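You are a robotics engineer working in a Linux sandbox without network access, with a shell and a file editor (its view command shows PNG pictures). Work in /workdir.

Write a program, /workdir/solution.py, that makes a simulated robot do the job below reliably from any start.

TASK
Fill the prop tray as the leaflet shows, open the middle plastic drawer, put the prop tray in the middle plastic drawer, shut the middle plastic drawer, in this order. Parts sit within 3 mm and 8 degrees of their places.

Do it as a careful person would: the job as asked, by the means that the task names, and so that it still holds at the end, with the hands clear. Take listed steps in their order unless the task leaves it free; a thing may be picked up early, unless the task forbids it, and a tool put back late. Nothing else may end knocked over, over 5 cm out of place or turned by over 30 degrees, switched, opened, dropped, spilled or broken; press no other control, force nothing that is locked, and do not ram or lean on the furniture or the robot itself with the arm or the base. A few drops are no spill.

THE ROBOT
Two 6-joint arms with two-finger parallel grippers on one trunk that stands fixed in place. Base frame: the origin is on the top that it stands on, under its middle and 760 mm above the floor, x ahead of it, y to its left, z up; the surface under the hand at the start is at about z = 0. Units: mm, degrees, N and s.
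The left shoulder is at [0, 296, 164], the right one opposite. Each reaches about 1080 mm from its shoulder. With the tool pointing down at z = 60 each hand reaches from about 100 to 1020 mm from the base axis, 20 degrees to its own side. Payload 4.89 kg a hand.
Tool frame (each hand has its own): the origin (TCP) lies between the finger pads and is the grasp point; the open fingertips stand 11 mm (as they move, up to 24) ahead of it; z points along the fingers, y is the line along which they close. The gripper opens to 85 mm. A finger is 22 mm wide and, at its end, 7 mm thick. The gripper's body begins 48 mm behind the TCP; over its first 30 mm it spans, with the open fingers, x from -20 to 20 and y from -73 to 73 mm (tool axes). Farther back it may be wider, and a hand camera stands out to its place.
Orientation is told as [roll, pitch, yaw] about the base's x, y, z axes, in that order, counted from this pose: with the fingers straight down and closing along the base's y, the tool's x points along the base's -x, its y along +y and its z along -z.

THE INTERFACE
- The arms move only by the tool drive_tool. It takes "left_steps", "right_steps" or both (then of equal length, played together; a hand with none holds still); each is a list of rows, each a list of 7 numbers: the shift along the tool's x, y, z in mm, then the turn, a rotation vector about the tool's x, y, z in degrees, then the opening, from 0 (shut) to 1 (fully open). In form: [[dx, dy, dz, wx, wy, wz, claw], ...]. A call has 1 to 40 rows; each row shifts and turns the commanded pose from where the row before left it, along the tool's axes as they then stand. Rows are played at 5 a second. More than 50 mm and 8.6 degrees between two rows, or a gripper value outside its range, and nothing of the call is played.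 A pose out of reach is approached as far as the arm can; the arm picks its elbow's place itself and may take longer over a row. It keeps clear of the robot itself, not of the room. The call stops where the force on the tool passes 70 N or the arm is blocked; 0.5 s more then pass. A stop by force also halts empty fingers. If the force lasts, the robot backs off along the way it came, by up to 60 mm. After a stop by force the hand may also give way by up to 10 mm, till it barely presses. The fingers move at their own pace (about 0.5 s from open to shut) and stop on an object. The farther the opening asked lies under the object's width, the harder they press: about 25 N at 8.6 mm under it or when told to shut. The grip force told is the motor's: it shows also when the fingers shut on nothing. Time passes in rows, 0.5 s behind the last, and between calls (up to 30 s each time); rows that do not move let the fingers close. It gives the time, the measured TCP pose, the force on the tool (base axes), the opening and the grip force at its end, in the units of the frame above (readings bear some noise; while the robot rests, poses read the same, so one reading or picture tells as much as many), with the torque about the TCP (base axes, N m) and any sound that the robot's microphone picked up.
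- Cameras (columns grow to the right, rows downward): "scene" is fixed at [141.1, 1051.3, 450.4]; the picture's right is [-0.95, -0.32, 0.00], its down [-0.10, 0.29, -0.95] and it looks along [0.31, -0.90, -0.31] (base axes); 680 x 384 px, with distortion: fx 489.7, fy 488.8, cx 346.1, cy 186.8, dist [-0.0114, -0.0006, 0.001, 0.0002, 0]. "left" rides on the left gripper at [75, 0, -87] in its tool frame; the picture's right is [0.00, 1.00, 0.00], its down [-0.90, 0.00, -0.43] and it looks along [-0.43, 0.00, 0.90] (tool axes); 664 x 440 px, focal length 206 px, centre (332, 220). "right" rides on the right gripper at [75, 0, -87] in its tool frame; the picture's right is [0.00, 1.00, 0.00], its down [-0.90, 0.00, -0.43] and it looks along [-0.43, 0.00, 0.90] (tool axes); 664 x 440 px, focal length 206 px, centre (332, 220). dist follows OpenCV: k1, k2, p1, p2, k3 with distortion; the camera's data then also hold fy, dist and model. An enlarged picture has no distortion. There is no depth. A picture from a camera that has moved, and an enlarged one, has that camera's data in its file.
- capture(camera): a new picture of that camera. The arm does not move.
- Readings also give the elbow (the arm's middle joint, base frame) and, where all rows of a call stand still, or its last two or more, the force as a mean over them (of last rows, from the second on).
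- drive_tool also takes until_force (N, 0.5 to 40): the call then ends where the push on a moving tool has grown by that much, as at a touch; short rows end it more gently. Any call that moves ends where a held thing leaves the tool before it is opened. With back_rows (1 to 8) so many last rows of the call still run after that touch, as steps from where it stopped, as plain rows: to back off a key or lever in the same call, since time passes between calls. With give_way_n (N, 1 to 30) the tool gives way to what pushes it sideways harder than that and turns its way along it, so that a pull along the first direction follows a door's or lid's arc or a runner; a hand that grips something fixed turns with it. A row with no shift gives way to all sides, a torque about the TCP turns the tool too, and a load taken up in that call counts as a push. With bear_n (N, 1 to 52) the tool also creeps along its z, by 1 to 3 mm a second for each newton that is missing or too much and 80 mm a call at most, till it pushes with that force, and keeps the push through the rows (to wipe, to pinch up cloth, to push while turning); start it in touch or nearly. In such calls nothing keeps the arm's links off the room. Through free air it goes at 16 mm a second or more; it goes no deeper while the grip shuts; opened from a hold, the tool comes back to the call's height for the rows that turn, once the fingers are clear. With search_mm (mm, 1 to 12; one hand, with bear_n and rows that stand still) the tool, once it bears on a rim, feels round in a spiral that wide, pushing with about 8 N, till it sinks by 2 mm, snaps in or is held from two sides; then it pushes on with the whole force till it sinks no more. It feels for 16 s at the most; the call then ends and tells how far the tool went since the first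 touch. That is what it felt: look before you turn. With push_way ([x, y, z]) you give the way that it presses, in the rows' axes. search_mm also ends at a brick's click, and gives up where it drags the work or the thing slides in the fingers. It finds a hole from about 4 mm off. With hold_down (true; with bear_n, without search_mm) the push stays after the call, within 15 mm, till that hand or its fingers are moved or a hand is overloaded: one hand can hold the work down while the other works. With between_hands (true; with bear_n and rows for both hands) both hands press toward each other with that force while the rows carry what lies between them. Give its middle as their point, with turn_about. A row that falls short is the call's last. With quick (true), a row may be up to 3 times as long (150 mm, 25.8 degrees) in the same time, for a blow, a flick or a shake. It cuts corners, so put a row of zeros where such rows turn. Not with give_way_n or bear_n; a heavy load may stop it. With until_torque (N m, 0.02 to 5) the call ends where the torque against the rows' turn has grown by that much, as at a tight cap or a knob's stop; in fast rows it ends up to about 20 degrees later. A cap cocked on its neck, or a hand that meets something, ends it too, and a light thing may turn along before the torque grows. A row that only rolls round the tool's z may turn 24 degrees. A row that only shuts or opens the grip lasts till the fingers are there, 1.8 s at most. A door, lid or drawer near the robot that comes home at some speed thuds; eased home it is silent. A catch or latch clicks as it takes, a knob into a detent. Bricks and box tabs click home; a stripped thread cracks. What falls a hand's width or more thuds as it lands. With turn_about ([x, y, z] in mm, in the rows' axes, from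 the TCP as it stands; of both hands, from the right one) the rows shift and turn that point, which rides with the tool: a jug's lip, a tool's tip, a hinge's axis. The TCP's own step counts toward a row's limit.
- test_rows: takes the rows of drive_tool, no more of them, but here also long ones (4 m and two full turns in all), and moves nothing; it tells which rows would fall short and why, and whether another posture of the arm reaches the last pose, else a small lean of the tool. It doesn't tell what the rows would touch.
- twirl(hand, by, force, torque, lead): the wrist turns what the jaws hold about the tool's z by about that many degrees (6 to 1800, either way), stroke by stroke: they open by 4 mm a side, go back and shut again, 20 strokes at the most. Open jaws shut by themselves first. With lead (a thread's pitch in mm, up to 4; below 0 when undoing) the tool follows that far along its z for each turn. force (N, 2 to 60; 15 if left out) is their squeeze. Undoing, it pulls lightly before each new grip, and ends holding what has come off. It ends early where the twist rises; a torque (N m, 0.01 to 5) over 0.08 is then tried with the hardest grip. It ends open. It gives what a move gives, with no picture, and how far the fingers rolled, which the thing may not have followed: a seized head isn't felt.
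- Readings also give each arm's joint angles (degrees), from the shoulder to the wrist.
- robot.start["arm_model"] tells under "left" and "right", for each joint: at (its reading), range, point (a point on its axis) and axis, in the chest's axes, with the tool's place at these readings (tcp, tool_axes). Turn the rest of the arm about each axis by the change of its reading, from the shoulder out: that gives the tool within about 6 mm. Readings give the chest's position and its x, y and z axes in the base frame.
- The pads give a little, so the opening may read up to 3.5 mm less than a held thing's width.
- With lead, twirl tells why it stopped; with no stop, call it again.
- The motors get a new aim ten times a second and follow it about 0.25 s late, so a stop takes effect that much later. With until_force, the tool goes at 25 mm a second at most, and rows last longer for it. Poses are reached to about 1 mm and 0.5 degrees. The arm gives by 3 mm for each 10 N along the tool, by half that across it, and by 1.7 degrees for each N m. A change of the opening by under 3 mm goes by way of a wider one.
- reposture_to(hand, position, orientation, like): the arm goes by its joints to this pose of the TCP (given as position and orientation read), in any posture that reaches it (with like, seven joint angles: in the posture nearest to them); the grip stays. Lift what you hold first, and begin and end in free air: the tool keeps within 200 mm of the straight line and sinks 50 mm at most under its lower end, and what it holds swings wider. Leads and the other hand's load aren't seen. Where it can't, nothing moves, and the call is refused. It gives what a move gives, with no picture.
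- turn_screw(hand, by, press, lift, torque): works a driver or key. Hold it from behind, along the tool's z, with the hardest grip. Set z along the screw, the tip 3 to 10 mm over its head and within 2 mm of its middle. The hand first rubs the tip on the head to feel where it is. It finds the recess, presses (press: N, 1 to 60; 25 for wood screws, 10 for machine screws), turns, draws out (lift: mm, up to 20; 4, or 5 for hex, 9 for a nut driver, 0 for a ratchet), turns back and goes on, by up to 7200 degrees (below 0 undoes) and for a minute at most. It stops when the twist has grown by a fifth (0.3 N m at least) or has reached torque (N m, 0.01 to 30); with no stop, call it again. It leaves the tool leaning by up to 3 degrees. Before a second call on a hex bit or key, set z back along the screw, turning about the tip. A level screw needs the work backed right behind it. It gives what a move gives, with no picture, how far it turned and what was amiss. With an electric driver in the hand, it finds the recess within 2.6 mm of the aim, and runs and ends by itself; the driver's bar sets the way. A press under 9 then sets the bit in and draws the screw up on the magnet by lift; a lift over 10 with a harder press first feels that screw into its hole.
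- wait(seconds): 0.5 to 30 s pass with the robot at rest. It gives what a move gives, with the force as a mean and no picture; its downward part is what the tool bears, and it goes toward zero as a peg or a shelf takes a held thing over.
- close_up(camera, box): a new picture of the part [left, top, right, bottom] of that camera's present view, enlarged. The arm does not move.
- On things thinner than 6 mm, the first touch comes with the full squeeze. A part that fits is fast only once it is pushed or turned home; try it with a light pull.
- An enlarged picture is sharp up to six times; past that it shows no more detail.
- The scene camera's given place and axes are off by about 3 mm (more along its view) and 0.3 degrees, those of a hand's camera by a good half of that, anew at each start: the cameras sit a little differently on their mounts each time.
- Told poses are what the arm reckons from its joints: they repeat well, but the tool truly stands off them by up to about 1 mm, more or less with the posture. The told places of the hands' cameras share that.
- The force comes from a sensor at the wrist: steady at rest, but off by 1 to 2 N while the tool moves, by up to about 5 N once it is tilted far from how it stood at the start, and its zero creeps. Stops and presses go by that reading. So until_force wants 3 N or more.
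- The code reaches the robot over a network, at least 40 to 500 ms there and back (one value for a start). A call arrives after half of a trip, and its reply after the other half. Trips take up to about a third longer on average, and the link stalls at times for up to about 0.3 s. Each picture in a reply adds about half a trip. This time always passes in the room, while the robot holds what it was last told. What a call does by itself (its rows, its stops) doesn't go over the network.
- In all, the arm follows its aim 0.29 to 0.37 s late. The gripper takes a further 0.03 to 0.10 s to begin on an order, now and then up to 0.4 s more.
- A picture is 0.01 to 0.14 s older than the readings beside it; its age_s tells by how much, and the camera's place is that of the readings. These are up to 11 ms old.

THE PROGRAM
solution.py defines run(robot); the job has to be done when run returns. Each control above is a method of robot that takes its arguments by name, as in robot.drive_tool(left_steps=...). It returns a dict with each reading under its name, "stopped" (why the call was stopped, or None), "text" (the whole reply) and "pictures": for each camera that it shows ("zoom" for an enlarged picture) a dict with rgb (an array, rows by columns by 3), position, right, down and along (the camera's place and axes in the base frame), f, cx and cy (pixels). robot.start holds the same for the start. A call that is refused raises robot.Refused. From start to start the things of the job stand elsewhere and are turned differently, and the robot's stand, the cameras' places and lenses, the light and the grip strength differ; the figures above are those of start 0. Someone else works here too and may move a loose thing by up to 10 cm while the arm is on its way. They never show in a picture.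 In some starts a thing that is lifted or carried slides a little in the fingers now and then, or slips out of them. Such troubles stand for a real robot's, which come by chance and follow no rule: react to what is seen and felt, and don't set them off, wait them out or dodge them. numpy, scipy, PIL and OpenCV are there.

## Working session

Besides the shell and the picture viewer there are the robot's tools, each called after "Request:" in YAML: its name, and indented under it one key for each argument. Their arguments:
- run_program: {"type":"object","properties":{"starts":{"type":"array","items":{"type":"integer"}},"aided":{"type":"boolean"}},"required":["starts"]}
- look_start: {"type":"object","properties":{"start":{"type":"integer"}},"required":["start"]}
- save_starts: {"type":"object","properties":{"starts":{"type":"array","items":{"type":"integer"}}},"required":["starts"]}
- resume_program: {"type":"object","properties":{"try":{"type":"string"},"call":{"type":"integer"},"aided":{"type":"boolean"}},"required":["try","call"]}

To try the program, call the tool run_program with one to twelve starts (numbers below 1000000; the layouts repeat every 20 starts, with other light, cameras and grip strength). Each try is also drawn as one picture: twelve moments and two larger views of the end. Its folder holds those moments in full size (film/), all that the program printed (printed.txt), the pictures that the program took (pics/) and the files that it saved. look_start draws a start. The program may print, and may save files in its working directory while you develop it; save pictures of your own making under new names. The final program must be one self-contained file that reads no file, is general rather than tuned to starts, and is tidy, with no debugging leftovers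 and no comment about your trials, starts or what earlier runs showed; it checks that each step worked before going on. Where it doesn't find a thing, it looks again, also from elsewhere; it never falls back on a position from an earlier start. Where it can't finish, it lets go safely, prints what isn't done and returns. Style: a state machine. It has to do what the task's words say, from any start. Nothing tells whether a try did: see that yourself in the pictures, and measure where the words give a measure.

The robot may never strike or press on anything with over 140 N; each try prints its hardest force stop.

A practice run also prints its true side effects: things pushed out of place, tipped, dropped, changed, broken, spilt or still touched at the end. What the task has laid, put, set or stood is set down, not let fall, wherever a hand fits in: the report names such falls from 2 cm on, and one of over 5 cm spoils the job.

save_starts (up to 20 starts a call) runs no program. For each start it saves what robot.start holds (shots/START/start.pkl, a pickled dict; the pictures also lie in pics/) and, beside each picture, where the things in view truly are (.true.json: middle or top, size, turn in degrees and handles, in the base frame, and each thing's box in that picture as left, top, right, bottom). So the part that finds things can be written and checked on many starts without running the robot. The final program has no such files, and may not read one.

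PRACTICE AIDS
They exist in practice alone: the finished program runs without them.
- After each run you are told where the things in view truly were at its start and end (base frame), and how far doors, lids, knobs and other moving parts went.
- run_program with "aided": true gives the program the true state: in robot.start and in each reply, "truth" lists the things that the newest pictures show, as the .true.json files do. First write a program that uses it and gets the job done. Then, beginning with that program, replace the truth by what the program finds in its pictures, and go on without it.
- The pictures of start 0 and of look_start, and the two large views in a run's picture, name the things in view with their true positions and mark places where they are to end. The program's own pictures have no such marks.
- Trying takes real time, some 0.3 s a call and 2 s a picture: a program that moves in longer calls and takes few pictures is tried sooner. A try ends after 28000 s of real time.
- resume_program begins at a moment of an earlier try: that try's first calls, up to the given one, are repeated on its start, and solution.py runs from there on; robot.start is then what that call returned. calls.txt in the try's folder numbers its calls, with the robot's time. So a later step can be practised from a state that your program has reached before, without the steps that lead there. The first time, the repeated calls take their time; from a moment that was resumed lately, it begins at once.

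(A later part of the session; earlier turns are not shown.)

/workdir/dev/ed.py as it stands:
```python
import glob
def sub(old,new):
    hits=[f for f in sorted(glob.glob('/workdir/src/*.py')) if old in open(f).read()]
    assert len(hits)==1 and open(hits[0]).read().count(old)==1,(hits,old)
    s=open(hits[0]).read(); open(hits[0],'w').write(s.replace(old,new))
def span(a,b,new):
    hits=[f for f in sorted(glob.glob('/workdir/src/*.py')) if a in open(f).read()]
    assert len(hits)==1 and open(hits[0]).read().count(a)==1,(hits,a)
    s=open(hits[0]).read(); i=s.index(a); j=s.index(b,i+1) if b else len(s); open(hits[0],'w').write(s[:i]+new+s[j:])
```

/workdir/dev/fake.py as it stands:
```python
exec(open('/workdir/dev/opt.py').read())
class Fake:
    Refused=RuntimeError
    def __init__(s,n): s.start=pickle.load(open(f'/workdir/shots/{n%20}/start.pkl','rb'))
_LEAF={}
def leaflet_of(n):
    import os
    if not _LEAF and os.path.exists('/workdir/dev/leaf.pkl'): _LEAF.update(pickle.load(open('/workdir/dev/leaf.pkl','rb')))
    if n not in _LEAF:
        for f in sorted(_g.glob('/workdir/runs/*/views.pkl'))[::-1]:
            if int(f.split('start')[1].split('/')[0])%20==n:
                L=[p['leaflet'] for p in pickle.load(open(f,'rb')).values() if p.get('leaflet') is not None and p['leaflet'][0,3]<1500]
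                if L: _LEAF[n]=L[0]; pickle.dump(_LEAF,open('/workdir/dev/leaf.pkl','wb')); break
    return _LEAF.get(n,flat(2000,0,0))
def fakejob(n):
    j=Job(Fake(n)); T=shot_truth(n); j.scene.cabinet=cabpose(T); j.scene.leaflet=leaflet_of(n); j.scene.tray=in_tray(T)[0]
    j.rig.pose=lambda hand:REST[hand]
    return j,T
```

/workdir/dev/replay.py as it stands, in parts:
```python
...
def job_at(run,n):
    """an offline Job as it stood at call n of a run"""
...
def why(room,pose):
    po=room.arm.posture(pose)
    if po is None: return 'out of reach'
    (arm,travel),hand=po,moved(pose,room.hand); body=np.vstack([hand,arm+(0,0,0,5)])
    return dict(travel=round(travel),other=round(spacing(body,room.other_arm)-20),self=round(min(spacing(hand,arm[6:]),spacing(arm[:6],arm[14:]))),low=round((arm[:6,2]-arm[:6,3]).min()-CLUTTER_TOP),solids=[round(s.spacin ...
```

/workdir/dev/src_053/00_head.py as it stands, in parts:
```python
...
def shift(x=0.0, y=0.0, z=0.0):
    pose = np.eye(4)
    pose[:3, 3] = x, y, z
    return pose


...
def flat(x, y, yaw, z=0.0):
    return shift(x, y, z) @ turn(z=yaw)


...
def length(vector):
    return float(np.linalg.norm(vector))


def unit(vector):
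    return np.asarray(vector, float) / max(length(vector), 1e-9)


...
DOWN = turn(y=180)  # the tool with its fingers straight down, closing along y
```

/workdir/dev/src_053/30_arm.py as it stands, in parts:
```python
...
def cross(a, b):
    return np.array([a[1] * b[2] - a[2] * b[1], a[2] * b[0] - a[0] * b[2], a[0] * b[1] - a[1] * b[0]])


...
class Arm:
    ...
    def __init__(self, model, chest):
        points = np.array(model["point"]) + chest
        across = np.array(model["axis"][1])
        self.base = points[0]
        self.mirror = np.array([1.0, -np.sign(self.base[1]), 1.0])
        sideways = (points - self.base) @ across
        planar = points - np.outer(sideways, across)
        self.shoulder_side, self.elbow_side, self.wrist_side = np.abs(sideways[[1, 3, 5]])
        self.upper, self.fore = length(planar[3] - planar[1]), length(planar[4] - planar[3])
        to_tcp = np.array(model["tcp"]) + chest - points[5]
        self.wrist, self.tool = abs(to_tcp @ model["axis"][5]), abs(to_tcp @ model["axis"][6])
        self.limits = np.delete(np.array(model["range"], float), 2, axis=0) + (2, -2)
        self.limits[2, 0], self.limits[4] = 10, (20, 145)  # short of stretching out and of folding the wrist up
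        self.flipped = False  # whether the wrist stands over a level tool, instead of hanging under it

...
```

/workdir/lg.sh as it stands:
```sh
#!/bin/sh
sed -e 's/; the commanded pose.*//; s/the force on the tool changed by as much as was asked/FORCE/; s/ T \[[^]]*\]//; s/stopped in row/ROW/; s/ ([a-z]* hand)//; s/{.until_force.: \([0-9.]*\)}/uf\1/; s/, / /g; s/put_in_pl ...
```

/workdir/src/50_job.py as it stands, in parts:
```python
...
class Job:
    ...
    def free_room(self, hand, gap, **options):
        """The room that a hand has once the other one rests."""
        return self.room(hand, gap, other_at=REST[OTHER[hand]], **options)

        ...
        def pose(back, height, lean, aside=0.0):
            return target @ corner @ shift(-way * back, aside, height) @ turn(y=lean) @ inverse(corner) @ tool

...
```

```bash
cd /workdir && ./lg.sh 054_start102 230 | grep -v '^     off' | sed -n '/state MOVE_TRAY/,+14p' | head -30; ./lg.sh 054_start102 260 | grep -v '^     off' | grep -B12 -A6 '^PLACE:'
```

```text
   state MOVE_TRAY
#19 38.4 move_tray/bring/travel r n13  [191.9 -6.6 116.4] [0.1 0.0 10.4] F [0.4 0.6 0.4] gap 85.3 0.0 
#20 39.5 move_tray/grip_tray r n2  [192.3 -5.2 94.8] [0.0 0.0 10.4] F [-0.3 0.8 0.5] gap 19.9 0.1 
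#21 41.5 move_tray/grip_tray/come_down/feel_to r n6 uf5.0 [192.3 -5.0 69.0] [0.0 0.0 10.4] F [-0.1 0.3 0.2] gap 19.9 0.0 
#22 42.8 move_tray/grip_tray/come_down/feel_to r n3 uf5.0 [192.7 -5.9 54.5] [0.0 0.0 10.4] F [-0.1 0.4 0.5] gap 19.9 0.2 
#23 44.3 move_tray/grip_tray/grip r n2  [192.7 -6.0 54.7] [0.0 0.0 10.3] F [1.1 0.6 1.0] gap 6.1 34.1 
#24 46.5 move_tray/glide r n7 uf8 [204.4 -5.8 54.7] [-0.1 0.0 10.4] F [0.1 1.1 -0.4] gap 6.1 33.9 
#25 47.8 move_tray/let_go/grip r n2  [204.4 -5.9 54.6] [-0.1 0.0 10.3] F [-0.3 0.7 -0.8] gap 18.1 0.1 
#26 50.1 move_tray/let_go r n8  [204.0 -6.6 104.4] [0.0 0.0 10.3] F [0.3 0.5 0.1] gap 18.1 0.0 
   state INSPECT
   state PICK
   grasp long divider right 6 True 23 [413.  63.  22.] [-0.  0. 20.]
#27 53.0 pick/bring/grip r n2  [204.0 -6.6 104.3] [-0.1 0.0 10.3] F [0.2 0.8 0.3] gap 85.3 0.1 
#28 56.7 pick/bring/travel r n15  [413.4 63.2 99.8] [0.1 0.1 104.6] F [-1.1 0.3 0.0] gap 85.3 0.2 
#29 pic pick/sight ('prop tray' [199.0 17.0 28.0] -80.0 0)
#212 369.2 pick/grip l n2  [404.9 296.8 44.5] [0.0 0.0 114.5] F [-0.2 0.1 3.7] gap 45.1 34.1 
#213 370.3 pick l n2  [405.1 296.6 55.5] [0.1 0.0 114.5] F [0.6 -0.3 -0.5] gap 45.1 34.9 
#214 371.9 pick l n4  [404.5 296.4 109.6] [0.1 -0.1 114.5] F [0.3 0.0 -0.3] gap 45.1 35.1 
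   state PLACE
#215 375.0 put l n12  [193.7 58.4 160.0] [-0.1 0.0 100.6] F [0.1 0.3 -0.4] gap 45.1 34.5 
#216 pic put/locate_tray ('coffee pod' [193.0 62.0 121.0] -135.0 0)
   tray [-0.19 -1.05 -0.12  1.    0.71]
#217 377.8 put l n9  [269.4 -38.7 110.1] [-0.1 0.0 100.6] F [-0.3 0.2 0.1] gap 45.1 34.5 
#218 pic put/tool_in_part ('coffee pod' [269.0 -35.0 72.0] -136.0 0)
   held coffee pod [-2.16  0.15  0.    0.    0.   -0.    0.66  0.62]
#219 380.4 put/come_down/feel_to l n8 uf5.0 [268.8 -35.9 74.2] [-0.1 0.0 100.6] F [0.1 0.3 0.0] gap 45.1 34.6 
#220 381.9 put/come_down/feel_to l n4 uf5.0 [268.9 -36.5 64.9] [-0.1 0.0 100.6] F [-0.2 0.1 0.6] gap 45.1 34.6 ROW 4: FORCE
PLACE: ROW 4: FORCE
   state RECOVER
#221 384.3 recover l n8  [268.7 -36.1 109.4] [-0.1 0.0 100.6] F [0.4 0.7 -0.5] gap 45.1 34.8 
   state SET_ASIDE
#222 393.1 set_aside/travel l n40  [324.0 -195.2 120.1] [0.3 0.1 159.4] F [-0.1 0.4 0.1] gap 45.1 34.8 
#223 394.1 set_aside/travel l n1  [324.1 -195.3 120.2] [0.3 0.1 159.4] F [0.0 0.0 0.3] gap 45.1 34.7 
#224 396.8 set_aside/come_down/feel_to l n10 uf5.0 [325.1 -195.3 74.3] [0.3 0.1 159.4] F [0.2 0.1 0.6] gap 45.1 35.0 
```

```bash
cd /workdir && cat src/40_rig.py; grep -E '^#(122|138) ' -A2 runs/054_start82/log.txt | cut -c1-600; sed -n '122,123p' runs/054_start82/calls.txt | cut -c1-400;  cat > /tmp/a.py <<'E'
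exec(open('/workdir/dev/replay.py').read())
j,V=job_at('054_start82',121)
for yaw in (-44.9,136):
  for z in (43,54,60,70):
    p=flat(172.1,225.5,yaw,z)@DOWN
    print(yaw,z,why(j.free_room('left',51),p))
print(j.rig.arms['left'].limits)
E
python3 /tmp/a.py
```

```text
# ---------------------------------------------------------------- driving the robot

class Rig:
    """The robot, with its latest readings."""

    def __init__(self, robot):
        self.robot, self.reading = robot, robot.start
        self.arms = {hand: Arm(robot.start["arm_model"][hand], robot.start["chest position"]) for hand in HANDS}
        self.mount = dict.fromkeys(HANDS, Fit(MOUNT, 0.4, 0.0))
        self.aim = {hand: self.pose(hand) for hand in HANDS}  # the commanded pose, as far as it can be reckoned
        self.doubt = dict.fromkeys(HANDS, 1.0)                # the variance of its position
        self.opening = dict.fromkeys(HANDS, FULL_GAP)

    def pose(self, hand):
        pose = shift(*self.reading[hand + "_position"])
        pose[:3, :3] = Rotation.from_euler("xyz", self.reading[hand + "_orientation"], degrees=True).as_matrix()
        return pose @ DOWN

    def gap(self, hand):
        return float(np.clip(self.reading[hand + "_finger_gap"], 0, FULL_GAP))

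    def holds(self, hand):
        return self.gap(hand) > self.opening[hand] + 1.5

    def follow(self, hand, poses, **options):
        """Play a path.  Returns why it was stopped, or None."""
        rows, at = [], self.aim[hand]
        for pose in poses:  # the robot rounds each row, so the next one makes up for that
            step = inverse(at) @ pose
            way, twist = np.round(step[:3, 3], 1), np.round(rotation_of(step), 2)
            rows.append([*way.tolist(), *twist.tolist(), self.opening[hand] / FULL_GAP])
            at = at @ shift(*way) @ turn(*twist)
        for first in range(0, len(rows), 40):
            self.reading = self.robot.drive_tool(**{hand + "_steps": rows[first:first + 40]}, **options)
            if self.reading["stopped"]:
                break
        self._reckon(hand, self.pose(hand) if "bear_n" in options else poses[-1])
        return self.reading["stopped"]

    def _reckon(self, hand, goal):
        """The joints stick and slip round the commanded pose: making up for all of that would only double it."""
        pose = self.pose(hand)
        print("     off", np.round([*(pose - goal)[:3, 3], *rotation_of(pose @ inverse(goal))], 1))
        if self.reading["stopped"] or apart(pose, goal) > 6:
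            self.aim[hand], self.doubt[hand] = pose, 0.05
            return
        doubt = self.doubt[hand] + 0.005 + (0.002 * apart(self.aim[hand], goal)) ** 2
        share = doubt / (doubt + 0.12)
        self.aim[hand], self.doubt[hand] = blend(goal, pose, 0.15), doubt * (1 - share)
        self.aim[hand][:3, 3] = blend(goal, pose, share)[:3, 3]

    def move(self, hand, goal, step=15.0, **options):
        return self.follow(hand, straight(self.aim[hand], goal, step, min(step, 7.0)), **options)

    def glide(self, hand, poses, step=10.0, **options):
        """Play a path slowly, easing to a halt at its corners and wherever a call has to end."""
        path = [self.aim[hand]] + poses
        legs = [np.hstack([(b - a)[:3, 3], 4 * rotation_of(b @ inverse(a))]) / step for a, b in zip(path, poses)]
        marks = np.cumsum([0] + [length(leg) for leg in legs])
        corners = (mark for mark, a, b in zip(marks[1:], legs, legs[1:]) if unit(a) @ unit(b) < 0.8)
        halts = [0, *(mark for mark in corners if 0.5 < mark < marks[-1] - 0.5), marks[-1]]
        for begin, end in zip(halts, halts[1:]):
            cuts = np.linspace(begin, end, int((end - begin) / 36) + 2)
            for a, b in zip(cuts, cuts[1:]):
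                places = np.interp(a + (b - a) * shares(b - a, 3), marks, np.arange(len(path)) * (1 - 1e-9))
                if self.follow(hand, [blend(path[int(at)], path[int(at) + 1], at % 1) for at in places], **options):
                    return self.reading["stopped"]
        return None

    def rest(self, hand, rows=2, **options):
        self.follow(hand, [self.aim[hand]] * rows, **options)

    def grip(self, hand, gap):
        self.opening[hand] = float(np.clip(gap, 0, FULL_GAP))
        self.rest(hand)

    def reposture(self, hand, goal, flipped):
        """Go to a pose by the joints, with the wrist flipped or not."""
        angles = Rotation.from_matrix((goal @ DOWN)[:3, :3]).as_euler("xyz", degrees=True)
        self.reading = self.robot.reposture_to(hand=hand, position=goal[:3, 3].tolist(), orientation=angles.tolist(),
                                               like=[0, 0, 0, 90, *((-20, -40) if flipped else (90, 50)), 0])
        self.aim[hand], self.arms[hand].flipped = self.pose(hand), self.reading[hand + "_joint angles"][5] < 0

    def look(self, hand, points=None):
        """A view from a hand's camera, enlarged to the given points if there are any."""
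        if self.opening[hand] == FULL_GAP and self.mount[hand].support < 0.7:
            self._calibrate(hand)
        if points is not None:
            local = apply(inverse(self.pose(hand) @ MOUNT), points)
            pixels = np.clip(LENS_CENTRE + LENS_F * local[:, :2] / np.maximum(local[:, 2:], 1), 0, 2 * LENS_CENTRE)
            share = max(((np.ptp(pixels, axis=0) / 2 + 6) / LENS_CENTRE).max(), 1 / 5)
            if share < 0.9:
                half = LENS_CENTRE * share
                middle = np.clip((pixels.min(axis=0) + pixels.max(axis=0)) / 2, half, 2 * LENS_CENTRE - half)
                part = [int(round(v)) for v in (*(middle - half), *(middle + half))]
                return self._view(hand, self.robot.close_up(camera=hand, box=part)["pictures"]["zoom"])
        return self._view(hand, self.robot.capture(camera=hand)["pictures"][hand])

    def _calibrate(self, hand):
        """Learn where the camera sits, unless the open fingers were made out better before another background."""
        fit = fit_mount(self.robot.close_up(camera=hand, box=FINGER_BOX)["pictures"]["zoom"])
        print("   mount", hand, np.round([*(fit.pose - MOUNT)[:3, 3], fit.support], 2))
        best = max(fit, self.mount[hand], key=lambda fit: fit.support)
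        self.mount[hand] = Fit(best.pose, best.support + 0.02, best.seen)

    def _view(self, hand, picture):
        return View(picture, self.mount[hand].pose, self.gap(hand))


#122 221.8 pick/feel_to l n10 {'until_force': 5.0} [172.1, 225.5, 54.2] [0.0, 0.0, -44.9] F [-0.9, 0.4, 0.5] T [-0.05, -0.12, 0.01] gap 51.1 0.1 
     off [ 0.6 -0.2 11.6  0.   0.   0.2]
#123 223.4 pick/grip l n2  [172.1, 225.4, 55.1] [0.0, -0.1, -44.9] F [-0.4, 0.8, 2.6] T [-0.13, -0.07, 0.0] gap 0.0 17.3 
--
#138 257.4 pick/feel_to l n10 {'until_force': 5.0} [173.9, 229.3, 56.3] [0.0, 0.1, 136.0] F [-0.4, 0.5, 0.3] T [-0.08, -0.06, 0.0] gap 51.1 0.0 
     off [ 0.5  0.1 13.7 -0.1 -0.1 -0.3]
#139 259.0 pick/grip l n2  [173.8, 229.3, 56.2] [0.0, 0.1, 136.0] F [-0.6, 0.6, 0.3] T [-0.1, -0.09, 0.0] gap 0.0 19.8 
122 221.8 s drive_tool
123 223.4 s drive_tool
-44.9 43 {'travel': 2, 'other': 361, 'self': 7, 'low': 167, 'solids': [769, 182, 155, 290, 600, 573, 579, 573]}
-44.9 54 {'travel': 3, 'other': 361, 'self': 8, 'low': 178, 'solids': [769, 182, 157, 295, 600, 573, 582, 573]}
-44.9 60 {'travel': 4, 'other': 360, 'self': 8, 'low': 184, 'solids': [769, 182, 157, 297, 600, 573, 584, 573]}
-44.9 70 {'travel': 5, 'other': 360, 'self': 8, 'low': 194, 'solids': [769, 182, 161, 302, 600, 573, 586, 573]}
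136 43 {'travel': 2, 'other': 353, 'self': 7, 'low': 167, 'solids': [745, 182, 155, 290, 556, 530, 539, 530]}
136 54 {'travel': 3, 'other': 353, 'self': 17, 'low': 178, 'solids': [745, 182, 157, 295, 556, 530, 542, 530]}
136 60 {'travel': 4, 'other': 353, 'self': 23, 'low': 184, 'solids': [745, 182, 157, 298, 556, 530, 543, 530]}
136 70 {'travel': 5, 'other': 353, 'self': 32, 'low': 194, 'solids': [745, 182, 160, 302, 556, 530, 546, 530]}
[[-168.  168.]
 [ -93.  110.]
 [  10.  162.]
 [ -64.  271.]
 [  20.  145.]
 [-173.  173.]]
```

```bash
cd /workdir && cat > /tmp/a.py <<'E'
exec(open('/workdir/dev/replay.py').read())
import inspect
j,V=job_at('054_start82',121)
def joints(self,pose):
    x, z = pose[:3, 0] * self.mirror, pose[:3, 2] * self.mirror
    hub = (pose[:3, 3] - self.base) * self.mirror - self.tool * z
    radius = np.hypot(hub[0], hub[1])
    pan = np.arctan2(hub[1], hub[0]) - np.arcsin(self.wrist_side / radius)
    out, side = np.array([np.cos(pan), np.sin(pan), 0.0]), np.array([-np.sin(pan), np.cos(pan), 0.0])
    link = unit(cross(z, side))
    wrist = hub - self.wrist * link
    r, h = wrist @ out, wrist[2]
    cosine = (r * r + h * h - self.upper ** 2 - self.fore ** 2) / (2 * self.upper * self.fore)
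    bend = np.arccos(np.clip(cosine,-1,1))
    lean = np.arctan2(r, h) - np.arctan2(self.fore * np.sin(bend), self.upper + self.fore * cosine)
    return np.degrees([pan, lean, bend, lean + bend + np.arctan2(link[2], link @ out), np.arccos(z @ side), np.arctan2(cross(link, -x) @ z, link @ -x)])
for z in (43,54): print(joints(j.rig.arms['left'],flat(172.1,225.5,-45,z)@DOWN))
print(joints(j.rig.arms['left'],flat(173.9,229.3,136,56.3)@DOWN))
# all shortfalls in all logs, and largest bends reached
import glob
best=[]
for f in sorted(glob.glob('runs/0[3-5]*/log.txt')):
    L=open(f).read().split('\n')
    for a,b in zip(L,L[1:]):
        m=re.match(r'#(\d+) \S+ (\S+) ([lr]) n\d+ (\{.*?\})? *(\[.*?\]) (\[.*?\]).*gap (\S+)',a)
        if m and b.startswith('     off'):
            off=np.array([float(v) for v in b.split('[')[1].strip(' ]').split()])
            h={'l':'left','r':'right'}[m[3]]
            p=shift(*eval(m[5])); p[:3,:3]=Rotation.from_euler('xyz',eval(m[6]),degrees=True).as_matrix(); p=p@DOWN
            q=joints(j.rig.arms[h],p)
            if 'stopped' not in a and 'bear' not in a and (length(off[:3])>4.5 or length(off[3:])>2): print(f.split('/')[1],m[1],m[2][-30:],m[3],m[5],off,np.round(q))
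            else: best.append((q[2],f,m[1]))
print([ (round(b[0],1),b[1].split('/')[1]) for b in sorted(best)[-12:]])
E
python3 /tmp/a.py | cut -c1-220 | tail -30
```

```text
047_start69 45 xperiment/recover/grip/spoiled r [410.8, 66.8, 40.0] [ 1.6  0.8  8.7  0.9 -1.2 -0.3] [ 46.  26. 113. 152. 101. -64.]
047_start69 46 periment/recover/glide/spoiled r [398.4, 65.5, 88.5] [ -0.8  -0.7 -11.5  -0.9   1.3   0.5] [ 47.  20. 111. 142. 101. -63.]
047_start69 152 xperiment/put_in_place/spoiled l [366.1, -32.0, 151.7] [40.1  2.6 -8.3  0.1 -0.2 19.2] [ 42.  11. 107. 119.  90.  41.]
047_start69 339 xperiment/put_in_place/spoiled r [375.9, -43.4, 153.3] [ 51.6  -8.7  -6.7   0.3   0.1 -19.5] [ 34.   4. 115. 120.  90.  73.]
047_start71 26 xperiment/put_in_place/spoiled r [295.5, 30.0, 156.1] [14.8  5.1 -3.9  0.  -0.  -0.1] [ 47.   6. 113. 119.  90. -41.]
047_start71 360 xperiment/put_in_place/spoiled r [483.5, -103.9, 135.0] [219.5 -37.6 -25.   -0.2  -0.4 -26.9] [ 22.  10. 111. 122.  90. 142.]
047_start75 26 xperiment/put_in_place/spoiled r [307.2, 56.7, 154.8] [16.6  2.8 -5.2  0.1  0.1  0.1] [ 48.  10. 108. 118.  90. -42.]
047_start75 94 xperiment/put_in_place/spoiled r [308.1, 56.9, 155.5] [16.2  4.1 -4.5 -0.   0.1  0.2] [ 48.  10. 108. 118.  90. -42.]
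047_start75 286 xperiment/put_in_place/spoiled r [401.0, -2.9, 145.4] [105.9 -57.3 -14.6   0.   -0.1  26.2] [ 36.  11. 109. 120.  90. -79.]
047_start76 122 xperiment/put_in_place/spoiled l [366.2, 55.9, 140.5] [106.4 -23.  -19.5  -0.1  -0.1  -6.5] [ 34.   3. 119. 122.  90. 138.]
047_start76 232 xperiment/put_in_place/spoiled r [337.6, -83.0, 148.3] [ 45.6 -75.7 -11.7  -0.2   0.1  16.9] [ 33.  -3. 123. 120.  90.  86.]
047_start77 26 xperiment/put_in_place/spoiled r [373.7, 60.3, 138.7] [ 84.3  20.2 -21.3   0.2  -0.3  -2.5] [ 43.  16. 104. 120.  90. -45.]
047_start77 299 xperiment/put_in_place/spoiled r [366.8, -56.0, 152.2] [ 72.8  -5.6  -7.8  -0.1   0.  -11.9] [ 34.   2. 117. 120.  90. 134.]
048_start60 26 xperiment/put_in_place/spoiled r [257.6, 33.7, 157.9] [10.   4.1 -2.1  0.1 -0.3 -3.9] [  51.    4.  115.  119.   90. -116.]
048_start61 26 xperiment/put_in_place/spoiled r [276.8, -47.9, 155.6] [16.2  3.5 -4.4  0.2  0.2 -0.6] [ 41.  -5. 124. 119.  90. -56.]
048_start61 355 xperiment/put_in_place/spoiled r [399.2, -111.1, 141.6] [129.4 -62.6 -18.4   0.   -0.1  -4.2] [ 25.   1. 121. 122.  90. -68.]
048_start62 26 xperiment/put_in_place/spoiled r [225.4, 72.9, 148.6] [ 46.    9.  -11.4  -0.1  -0.2   0.7] [ 57.   8. 111. 120.  90. -45.]
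048_start62 109 xperiment/put_in_place/spoiled r [259.6, 81.6, 144.4] [ 79.6  20.  -15.6   0.    0.3   1.3] [ 54.  11. 108. 120.  90. -48.]
048_start67 26 xperiment/put_in_place/spoiled r [413.3, 72.9, 142.1] [ 56.5   4.5 -17.9   0.3  -0.3  26.2] [ 42.  20.  98. 118.  90.  -0.]
048_start67 135 xperiment/put_in_place/spoiled r [363.7, 70.3, 157.3] [10.3  2.1 -2.7  0.  -0.1  3.8] [ 45.  15. 102. 117.  90.  25.]
048_start70 26 xperiment/put_in_place/spoiled r [324.1, 31.8, 156.1] [15.1  0.6 -3.9  0.1  0.2  1.2] [ 45.   8. 110. 118.  90. -36.]
048_start72 234 xperiment/put_in_place/spoiled r [333.2, -18.1, 140.4] [103.2  37.9 -19.6  -0.3   0.1  16. ] [ 40.   5. 117. 121.  90. -24.]
049_start60 26 xperiment/put_in_place/spoiled r [257.4, 34.1, 157.5] [ 9.8  4.6 -2.5  0.  -0.3 -3.8] [  51.    4.  114.  119.   90. -116.]
049_start60 374 xperiment/put_in_place/spoiled r [418.3, -58.8, 142.2] [164.1 -86.5 -17.8  -0.3  -0.1 -29.7] [  30.    7.  113.  121.   90. -111.]
049_start67 26 xperiment/put_in_place/spoiled r [413.5, 72.6, 142.4] [ 56.8   4.3 -17.6  -0.1  -0.2  26.2] [ 42.  20.  98. 117.  90.  -0.]
049_start67 166 xperiment/put_in_place/spoiled l [369.1, 67.3, 156.5] [10.  -1.8 -3.5  0.2 -0.   3.9] [ 32.   1. 118. 119.  90.  52.]
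049_start72 94 xperiment/put_in_place/spoiled r [330.9, -19.0, 140.1] [104.4  39.1 -19.9   0.    0.   16.1] [ 40.   4. 117. 122.  90. -25.]
054_start82 122 pick/feel_to l [172.1, 225.5, 54.2] [ 0.6 -0.2 11.6  0.   0.   0.2] [ 23. -36. 159. 123.  90. -21.]
054_start82 138 pick/feel_to l [173.9, 229.3, 56.3] [ 0.5  0.1 13.7 -0.1 -0.1 -0.3] [ 22. -37. 159. 121.  90. 158.]
[(np.float64(158.6), '054_start82'), (np.float64(158.6), '054_start87'), (np.float64(158.7), '054_start87'), (np.float64(158.7), '054_start82'), (np.float64(158.7), '054_start82'), (np.float64(158.7), '039_start47'), (np
```

```bash
cd /workdir && python3 /tmp/a.py | grep -v spoiled | cut -c1-420 | tail -30; ./lg.sh 054_start87 200 | grep -v '^     off' | grep -A6 'grasp eggplant'
```

```text
[ 23.43 -33.52 160.03 126.52  90.   -21.57]
[ 23.43 -35.91 158.67 122.77  90.   -21.57]
[ 22.08 -37.29 158.61 121.32  90.   158.08]
054_start82 122 pick/feel_to l [172.1, 225.5, 54.2] [ 0.6 -0.2 11.6  0.   0.   0.2] [ 23. -36. 159. 123.  90. -21.]
054_start82 138 pick/feel_to l [173.9, 229.3, 56.3] [ 0.5  0.1 13.7 -0.1 -0.1 -0.3] [ 22. -37. 159. 121.  90. 158.]
[(np.float64(158.6), '054_start82'), (np.float64(158.6), '054_start87'), (np.float64(158.7), '054_start87'), (np.float64(158.7), '054_start82'), (np.float64(158.7), '054_start82'), (np.float64(158.7), '039_start47'), (np.float64(158.7), '039_start47'), (np.float64(158.8), '054_start86'), (np.float64(158.8), '054_start86'), (np.float64(158.8), '054_start86'), (np.float64(159.0), '054_start86'), (np.float64(159.1), '05
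   grasp eggplant right 10 True 51.3 [306. 203.  16.] [16.  0. 21.]
#90 174.3 pick/bring/travel r n7  [321.6 203.4 99.2] [0.0 0.3 1.1] F [-0.3 -0.5 -0.1] gap 85.2 0.1 
#91 pic pick/sight
   sight [-1.03 -0.15  0.1   1.  ]
#92 176.6 pick r n4  [321.4 202.9 90.4] [0.1 0.3 1.1] F [0.1 0.0 -0.1] gap 51.1 0.1 
#93 179.8 pick/feel_to r n11 uf5.0 [321.0 202.7 36.7] [0.1 0.3 1.1] F [0.1 -0.4 0.6] gap 51.1 0.0 
#94 181.9 pick/grip r n2  [320.8 202.6 36.7] [0.1 0.3 1.1] F [0.1 0.2 0.2] gap 31.6 30.5 
```

```bash
cd /workdir && cat >> /tmp/a.py <<'E'
import linecache
for b in sorted(best)[::-1]:
    if b[0]>155:
        l=[l for l in open(b[1]) if l.startswith('#%s '%b[2])][0]
        print('B',round(b[0],1),b[1].split('/')[1],l[:130])
E
python3 /tmp/a.py | grep '^B' | sort -k3,3 -k4,4V | awk 'c[$3]++<7' | cut -c1-150
```

```text
B 155.5 031_start32 #25 512.1 experiment/search/bring_camera/bring/travel r n7  [443.2, -310.1, 126.0] [-0.2, 55.2, 156.5] F [-1.7, -0.4, -3.2] T [-0.
B 155.7 031_start32 #78 677.2 experiment/search/bring_camera/bring/travel r n7  [442.3, -310.6, 126.2] [-0.2, 54.9, 156.7] F [-1.9, -0.5, -3.1] T [-0.
B 155.7 033_start32 #25 511.6 experiment/search/bring_camera/bring/travel r n7  [442.5, -310.4, 126.2] [-0.1, 54.9, 156.9] F [-1.8, -0.1, -2.2] T [-0.
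B 155.8 035_start32 #25 511.2 experiment/search/bring_camera/bring/travel r n7  [442.3, -310.4, 126.0] [-0.1, 55.0, 157.0] F [-2.4, -1.1, -2.4] T [-0.
B 158.5 036_start46 #135 248.3 pick/feel_to r n11 {'until_force': 5.0} [245.5, -266.1, 39.7] [0.3, 0.0, 97.7] F [0.6, 1.0, 0.4] T [-0.16, 0.08, 0.03] 
B 158.5 036_start46 #136 249.8 pick/grip r n2  [245.6, -266.0, 39.8] [0.3, 0.0, 97.7] F [0.4, 1.2, 0.4] T [-0.19, 0.06, 0.02] gap 39.5 25.9 
B 157.2 036_start46 #137 251.0 pick r n2  [245.5, -266.0, 51.4] [0.3, 0.0, 97.7] F [0.7, 0.8, -0.4] T [-0.11, 0.08, -0.01] gap 39.5 25.6 
B 158.7 039_start47 #225 391.0 pick/feel_to l n10 {'until_force': 5.0} [296.5, 401.3, 41.6] [0.2, 0.0, 104.6] F [-0.5, -0.6, -0.2] T [0.09, -0.07, 0.0
B 158.7 039_start47 #226 393.0 pick/grip l n2  [296.6, 401.3, 41.8] [0.2, 0.0, 104.6] F [-0.3, -0.6, 0.2] T [0.09, -0.06, 0.02] gap 50.7 21.4 
B 157.5 039_start47 #227 394.1 pick l n2  [296.2, 401.4, 52.9] [0.2, 0.0, 104.6] F [-0.5, -0.2, -0.6] T [0.06, -0.11, 0.0] gap 50.7 21.5 
B 156.8 039_start52 #149 269.9 pick/feel_to r n11 {'until_force': 5.0} [311.2, -375.7, 40.1] [0.1, -0.2, 168.3] F [-0.2, 0.1, -0.6] T [-0.01, -0.02, 0
B 157.1 039_start52 #150 271.3 pick/grip r n2  [311.2, -375.8, 40.2] [-0.2, 0.1, 168.3] F [-0.3, 0.3, 0.4] T [-0.05, -0.03, 0.01] gap 39.7 23.2 
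B 155.9 039_start52 #151 272.5 pick r n2  [311.0, -375.6, 51.3] [-0.2, 0.1, 168.3] F [0.3, -0.2, 0.1] T [0.03, 0.04, -0.01] gap 39.7 22.8 
B 156.4 039_start52 #199 418.8 search/bring_camera/bring/travel r n7  [439.1, -315.5, 125.9] [0.4, 55.0, 157.0] F [2.2, 0.3, -0.2] T [-0.08, 0.16, -0.
B 156.4 039_start52 #201 423.6 draw_out/bring/grip r n2  [439.2, -315.5, 125.9] [0.4, 55.0, 156.9] F [2.0, 0.3, -0.8] T [-0.12, 0.09, -0.11] gap 45.9 
B 155.9 039_start52 #292 616.2 pick/feel_to l n10 {'until_force': 5.0} [294.4, 297.6, 41.4] [-0.3, -0.1, 63.5] F [0.1, -1.2, 0.0] T [0.16, 0.01, 0.03]
B 155.5 039_start52 #293 618.2 pick/grip l n2  [294.5, 297.6, 41.5] [0.2, 0.1, 63.6] F [0.3, -1.3, 0.6] T [0.18, 0.03, 0.02] gap 50.8 22.6 
B 157.0 040_start54 #93 173.7 pick/feel_to r n11 {'until_force': 5.0} [237.7, -232.4, 36.7] [0.0, -0.1, 21.2] F [0.4, 0.3, 0.2] T [-0.05, 0.07, 0.0] g
B 157.0 040_start54 #94 175.4 pick/grip r n2  [237.7, -232.4, 36.7] [0.0, -0.1, 21.2] F [0.1, 0.1, 1.1] T [-0.02, 0.03, -0.01] gap 31.6 28.8 
B 155.8 040_start54 #95 176.8 pick r n2  [237.1, -232.4, 48.7] [0.0, -0.1, 21.2] F [0.6, 0.1, -0.1] T [-0.02, 0.1, -0.01] gap 31.6 28.6 
B 156.9 040_start55 #219 389.1 pick/feel_to r n10 {'until_force': 5.0} [314.9, -401.5, 42.0] [0.2, 0.1, -125.5] F [0.2, 0.3, 0.5] T [-0.05, 0.02, 0.0]
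B 156.7 040_start55 #220 391.1 pick/grip r n2  [315.1, -401.6, 42.1] [0.1, 0.0, -125.5] F [-0.3, 0.1, 3.4] T [0.03, 0.02, 0.02] gap 50.7 32.6 
B 155.6 040_start55 #221 392.2 pick r n2  [314.3, -401.3, 53.2] [0.1, 0.0, -125.5] F [-0.2, -0.1, 0.0] T [0.0, -0.02, -0.01] gap 50.7 32.7 
B 155.5 040_start56 #134 278.8 pick/feel_to l n11 {'until_force': 5.0} [309.6, 323.9, 39.7] [0.0, -0.1, -31.5] F [0.2, -0.1, 0.0] T [0.02, 0.04, 0.0] 
B 155.5 040_start56 #135 280.4 pick/grip l n2  [309.6, 323.9, 40.1] [0.1, -0.1, -31.5] F [0.0, 0.0, -0.4] T [0.02, 0.0, 0.0] gap 39.6 39.6 
B 155.2 040_start59 #224 397.3 pick/feel_to r n10 {'until_force': 5.0} [319.2, -483.1, 41.6] [0.3, 0.1, 102.3] F [0.0, 0.3, 0.4] T [-0.09, 0.01, 0.03]
B 155.4 040_start59 #225 398.7 pick/grip r n2  [319.2, -483.0, 41.7] [-0.1, 0.0, 102.3] F [-0.1, 0.5, 0.9] T [-0.08, 0.01, 0.02] gap 50.8 34.9 
B 157.9 042_start62 #240 495.5 experiment/pick/feel_to/spoiled r n11 {'until_force': 5.0} [266.7, -282.9, 39.6] [-0.1, -0.2, 131.9] F [1.0, -0.1, 0.5]
B 157.9 042_start62 #241 497.1 experiment/pick/grip/spoiled r n2  [266.8, -283.0, 39.9] [-0.1, 0.0, 131.8] F [0.5, 0.7, 0.2] T [-0.08, 0.06, -0.03] ga
B 156.6 042_start62 #242 498.4 experiment/pick/spoiled r n2  [267.0, -283.0, 51.6] [-0.1, 0.0, 131.8] F [0.5, 1.0, -0.6] T [-0.12, 0.07, -0.04] gap 39
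B 157.9 042_start70 #464 844.2 experiment/pick/feel_to/spoiled l n10 {'until_force': 5.0} [299.7, 378.4, 44.2] [0.0, 0.0, 152.7] F [-0.5, -1.2, -0.5] 
B 157.8 042_start70 #465 846.2 experiment/pick/grip/spoiled l n2  [299.8, 378.4, 44.7] [0.0, 0.0, 152.7] F [0.1, -1.3, -0.5] T [0.18, 0.01, -0.02] gap
B 156.6 042_start70 #466 847.3 experiment/pick/spoiled l n2  [299.5, 378.3, 55.9] [0.0, 0.0, 152.7] F [-0.2, -1.0, -0.8] T [0.14, -0.03, -0.02] gap 45
B 158.3 045_start66 #208 385.7 experiment/pick/feel_to/spoiled r n11 {'until_force': 5.0} [246.2, -265.7, 40.2] [0.3, 0.1, 97.5] F [0.2, 0.1, 0.7] T [
B 158.6 045_start66 #209 387.6 experiment/pick/grip/spoiled r n2  [246.3, -265.6, 39.7] [0.0, 0.0, 97.6] F [0.1, 0.3, 0.4] T [-0.03, 0.03, -0.03] gap 
B 157.2 045_start66 #210 388.7 experiment/pick/spoiled r n2  [246.1, -265.5, 51.5] [0.1, 0.0, 97.6] F [-0.3, 0.4, -0.4] T [-0.05, -0.03, -0.03] gap 39
B 155.7 045_start68 #129 218.3 experiment/pick/feel_to/spoiled r n11 {'until_force': 5.0} [258.2, -237.3, 36.5] [0.0, -0.3, 91.2] F [0.1, -0.3, 0.4] T
B 155.6 045_start68 #130 220.2 experiment/pick/grip/spoiled r n2  [258.1, -237.2, 36.7] [0.0, -0.3, 91.2] F [0.0, -0.1, 0.2] T [-0.01, -0.01, 0.0] gap
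B 155.5 046_start76 #247 470.3 experiment/pick/feel_to/spoiled l n11 {'until_force': 5.0} [310.2, 324.8, 39.7] [0.2, -0.1, -31.5] F [0.0, -0.9, 0.6] T
B 155.5 046_start76 #248 472.3 experiment/pick/grip/spoiled l n2  [310.3, 324.8, 39.8] [0.3, -0.1, -31.5] F [0.2, -1.1, 0.9] T [0.13, 0.0, 0.01] gap 3
B 155.5 047_start76 #206 400.4 experiment/pick/feel_to/spoiled l n11 {'until_force': 5.0} [310.3, 324.4, 39.9] [0.0, -0.2, -31.6] F [-0.1, -0.1, 0.5] 
B 155.5 047_start76 #207 401.8 experiment/pick/grip/spoiled l n2  [309.9, 324.1, 40.1] [0.1, -0.2, -31.6] F [-0.2, -0.4, 0.3] T [0.03, -0.05, 0.01] ga
B 155.8 048_start72 #330 554.4 experiment/pick/feel_to/spoiled l n11 {'until_force': 5.0} [201.1, 194.4, 39.4] [0.1, 0.3, -158.6] F [0.5, 0.4, 1.0] T 
B 155.7 048_start72 #331 556.2 experiment/pick/grip/spoiled l n2  [201.1, 194.3, 39.6] [0.1, 0.3, -158.5] F [0.5, 0.1, 0.7] T [-0.02, 0.08, 0.03] gap 
B 155.5 049_start72 #203 340.0 experiment/pick/feel_to/spoiled l n11 {'until_force': 5.0} [200.7, 193.4, 39.5] [-0.1, 0.0, -159.0] F [1.2, -0.5, 0.7] 
B 155.5 049_start72 #204 341.3 experiment/pick/grip/spoiled l n2  [200.7, 193.3, 39.7] [0.0, 0.1, -159.0] F [1.2, 0.2, 0.9] T [-0.01, 0.17, 0.03] gap 
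B 156.4 049_start72 #280 547.5 experiment/search/bring_camera/bring/travel/spoiled r n7  [439.8, -315.0, 126.6] [0.3, 55.0, 157.1] F [1.0, 1.5, 0.1] T
B 156.4 049_start72 #282 557.9 experiment/draw_out/bring/grip/spoiled r n2  [439.9, -314.9, 126.6] [0.3, 55.0, 157.1] F [0.9, 1.2, 0.1] T [-0.14, 0.03
B 155.2 050_start72 #219 1085.8 experiment/adjust/lift_in_cell/come_down/feel_to r n6 {'until_force': 5.0} [182.4, -186.0, 47.7] [0.1, -0.1, 47.2] F [
B 155.2 050_start72 #220 1087.2 experiment/adjust/lift_in_cell/grip r n2  [182.5, -185.9, 47.9] [0.1, -0.1, 47.2] F [0.3, 0.1, -0.3] T [-0.03, 0.02, 0
B 158.6 054_start82 #123 223.4 pick/grip l n2  [172.1, 225.4, 55.1] [0.0, -0.1, -44.9] F [-0.4, 0.8, 2.6] T [-0.13, -0.07, 0.0] gap 0.0 17.3 
B 158.6 054_start82 #124 224.6 recover/grip l n2  [172.1, 225.4, 55.3] [0.0, -0.1, -44.9] F [-0.7, 0.4, 1.4] T [-0.04, -0.1, 0.0] gap 8.0 0.0 
B 158.7 054_start82 #139 259.0 pick/grip l n2  [173.8, 229.3, 56.2] [0.0, 0.1, 136.0] F [-0.6, 0.6, 0.3] T [-0.1, -0.09, 0.0] gap 0.0 19.8 
B 158.7 054_start82 #140 260.4 recover/grip l n2  [173.8, 229.3, 56.2] [0.0, 0.1, 136.0] F [-0.6, 0.8, 0.0] T [-0.12, -0.09, 0.0] gap 8.0 0.0 
B 155.6 054_start84 #230 431.1 recover/glide l n8 {'until_force': 15} [284.0, 96.1, 132.8] [-4.0, 35.3, 129.2] F [0.3, 0.3, 1.0] T [0.12, 0.09, -0.11]
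B 158.8 054_start86 #148 299.5 pick/feel_to r n11 {'until_force': 5.0} [244.8, -266.0, 39.7] [0.0, 0.2, -82.4] F [0.4, 0.0, 0.4] T [0.0, 0.06, 0.02] g
B 158.8 054_start86 #149 301.6 pick/grip r n2  [244.9, -266.0, 39.8] [0.0, 0.2, -82.4] F [0.4, 0.3, 0.2] T [-0.04, 0.06, 0.02] gap 39.5 20.9 
B 157.5 054_start86 #150 303.1 pick r n2  [244.9, -266.6, 51.4] [0.0, 0.2, -82.4] F [0.5, -0.1, -0.3] T [0.02, 0.08, -0.01] gap 39.5 20.4 
B 157.0 054_start86 #472 1065.4 pick/bring/travel r n14  [297.6, -126.9, 100.8] [-6.0, -37.6, 26.3] F [-0.4, -1.3, -0.9] T [0.14, -0.1, 0.08] gap 85.2
B 157.1 054_start86 #474 1067.4 recover/grip r n2  [297.6, -126.9, 100.8] [-5.9, -37.6, 26.3] F [-0.6, -1.0, -1.4] T [0.12, -0.16, 0.06] gap 85.2 0.1 
B 156.7 054_start86 #475 1070.3 recover/glide r n8 {'until_force': 15} [274.8, -133.2, 131.9] [-5.9, -37.6, 26.3] F [-0.5, -0.4, -1.4] T [0.06, -0.15,
B 157.5 054_start86 #512 1185.4 pick/bring/travel r n14  [298.4, -131.5, 100.7] [-9.1, -37.3, 30.4] F [-1.0, -1.1, -1.3] T [0.12, -0.21, 0.05] gap 85.
B 158.7 054_start87 #195 383.1 pick/feel_to l n10 {'until_force': 5.0} [297.2, 402.0, 41.5] [0.2, -0.1, 104.7] F [-0.9, 0.4, 0.6] T [-0.05, -0.13, 0.0
B 158.6 054_start87 #196 385.4 pick/grip l n2  [297.1, 402.0, 41.7] [0.2, -0.1, 104.7] F [-0.9, 0.6, 0.8] T [-0.09, -0.13, -0.01] gap 50.8 30.6 
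B 157.3 054_start87 #197 386.8 pick l n2  [296.9, 402.0, 53.5] [0.2, -0.1, 104.7] F [-0.7, 0.2, -0.4] T [-0.02, -0.09, -0.03] gap 50.8 30.1 
```

```bash
cd /workdir && cat > /tmp/e.py <<'E'
exec(open('/workdir/dev/ed.py').read())
sub('''        self.limits[2, 0], self.limits[4] = 10, (20, 145)  # short of stretching out and of folding the wrist up''',
'''        self.limits[2], self.limits[4] = (10, 159), (20, 145)  # short of stretching out and of folding up''')
E
python3 /tmp/e.py; cat tl.py | head -30; python3 tl.py 054_start84 'coffee pod' 195 300 | cut -c1-260
```

```text
import sys,re
run,name=sys.argv[1:3]; lo=int(sys.argv[3]) if len(sys.argv)>3 else 0; hi=int(sys.argv[4]) if len(sys.argv)>4 else 9999
n=0; out=[]
for l in open(f'/workdir/runs/{run}/log.txt'):
    m=re.match(r'#(\d+)',l)
    if m: n=int(m[1])
    if not lo<=n<=hi: continue
    if ' pic ' in l:
        for t in re.findall(r"\('[^']*"+name+r"[^']*', ([^)]*)\)",l): out.append(f'\n#{n} TRUE '+t.replace('.0','').replace(',','')+';')
    elif re.match(r'   (stray|grasp|slide|unload|adjust|sight)|[A-Z]',l):
        out.append(re.sub(r'np.float64|[(),]| divider|wooden |stopped in |\((left|right) hand\).*|\.(?=[ \]])','',re.sub(' +',' ',l.strip()))[:70]+(f' #{n}' if l[0]!=' ' else '')+';')
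print(' '.join(out))

#196 TRUE [338 43 20] -126 83; stray [0.71 44 337.3 43.9 23.6]; grasp coffee pod left 166 False 61 [337 44 24] [ 8 -0 30]; sight [-2.34 -0.2 -4.16 0.36]; PICK: the coffee pod is not where it was #204; stray [0.63 44 338.3 44.5 22.0]; grasp coffee pod left 156 
#248 TRUE [339 45 20] -124 83; stray [0.78 44 338.7 44.0 21.5]; grasp coffee pod right 322 False 61 [339 44 22] [ 8 0 30]; sight [ 0.54 -0.26 1.04 0.68]; 
#272 TRUE [310 166 22] -71 0; stray [1.06 44 309.3 165.8 22.0]; grasp coffee pod left 6 True 65 [309 166 22] [-0 0 22]; sight [0.85 0.14 0 1 ]; 
#288 TRUE [276 -13 138] -22 1; 
#290 TRUE [246 40 88] -22 1; 
#299 TRUE [247 41 26] -22 0; grasp lemon left 4 True 71 [391 195 26] [-0 0 16];
```

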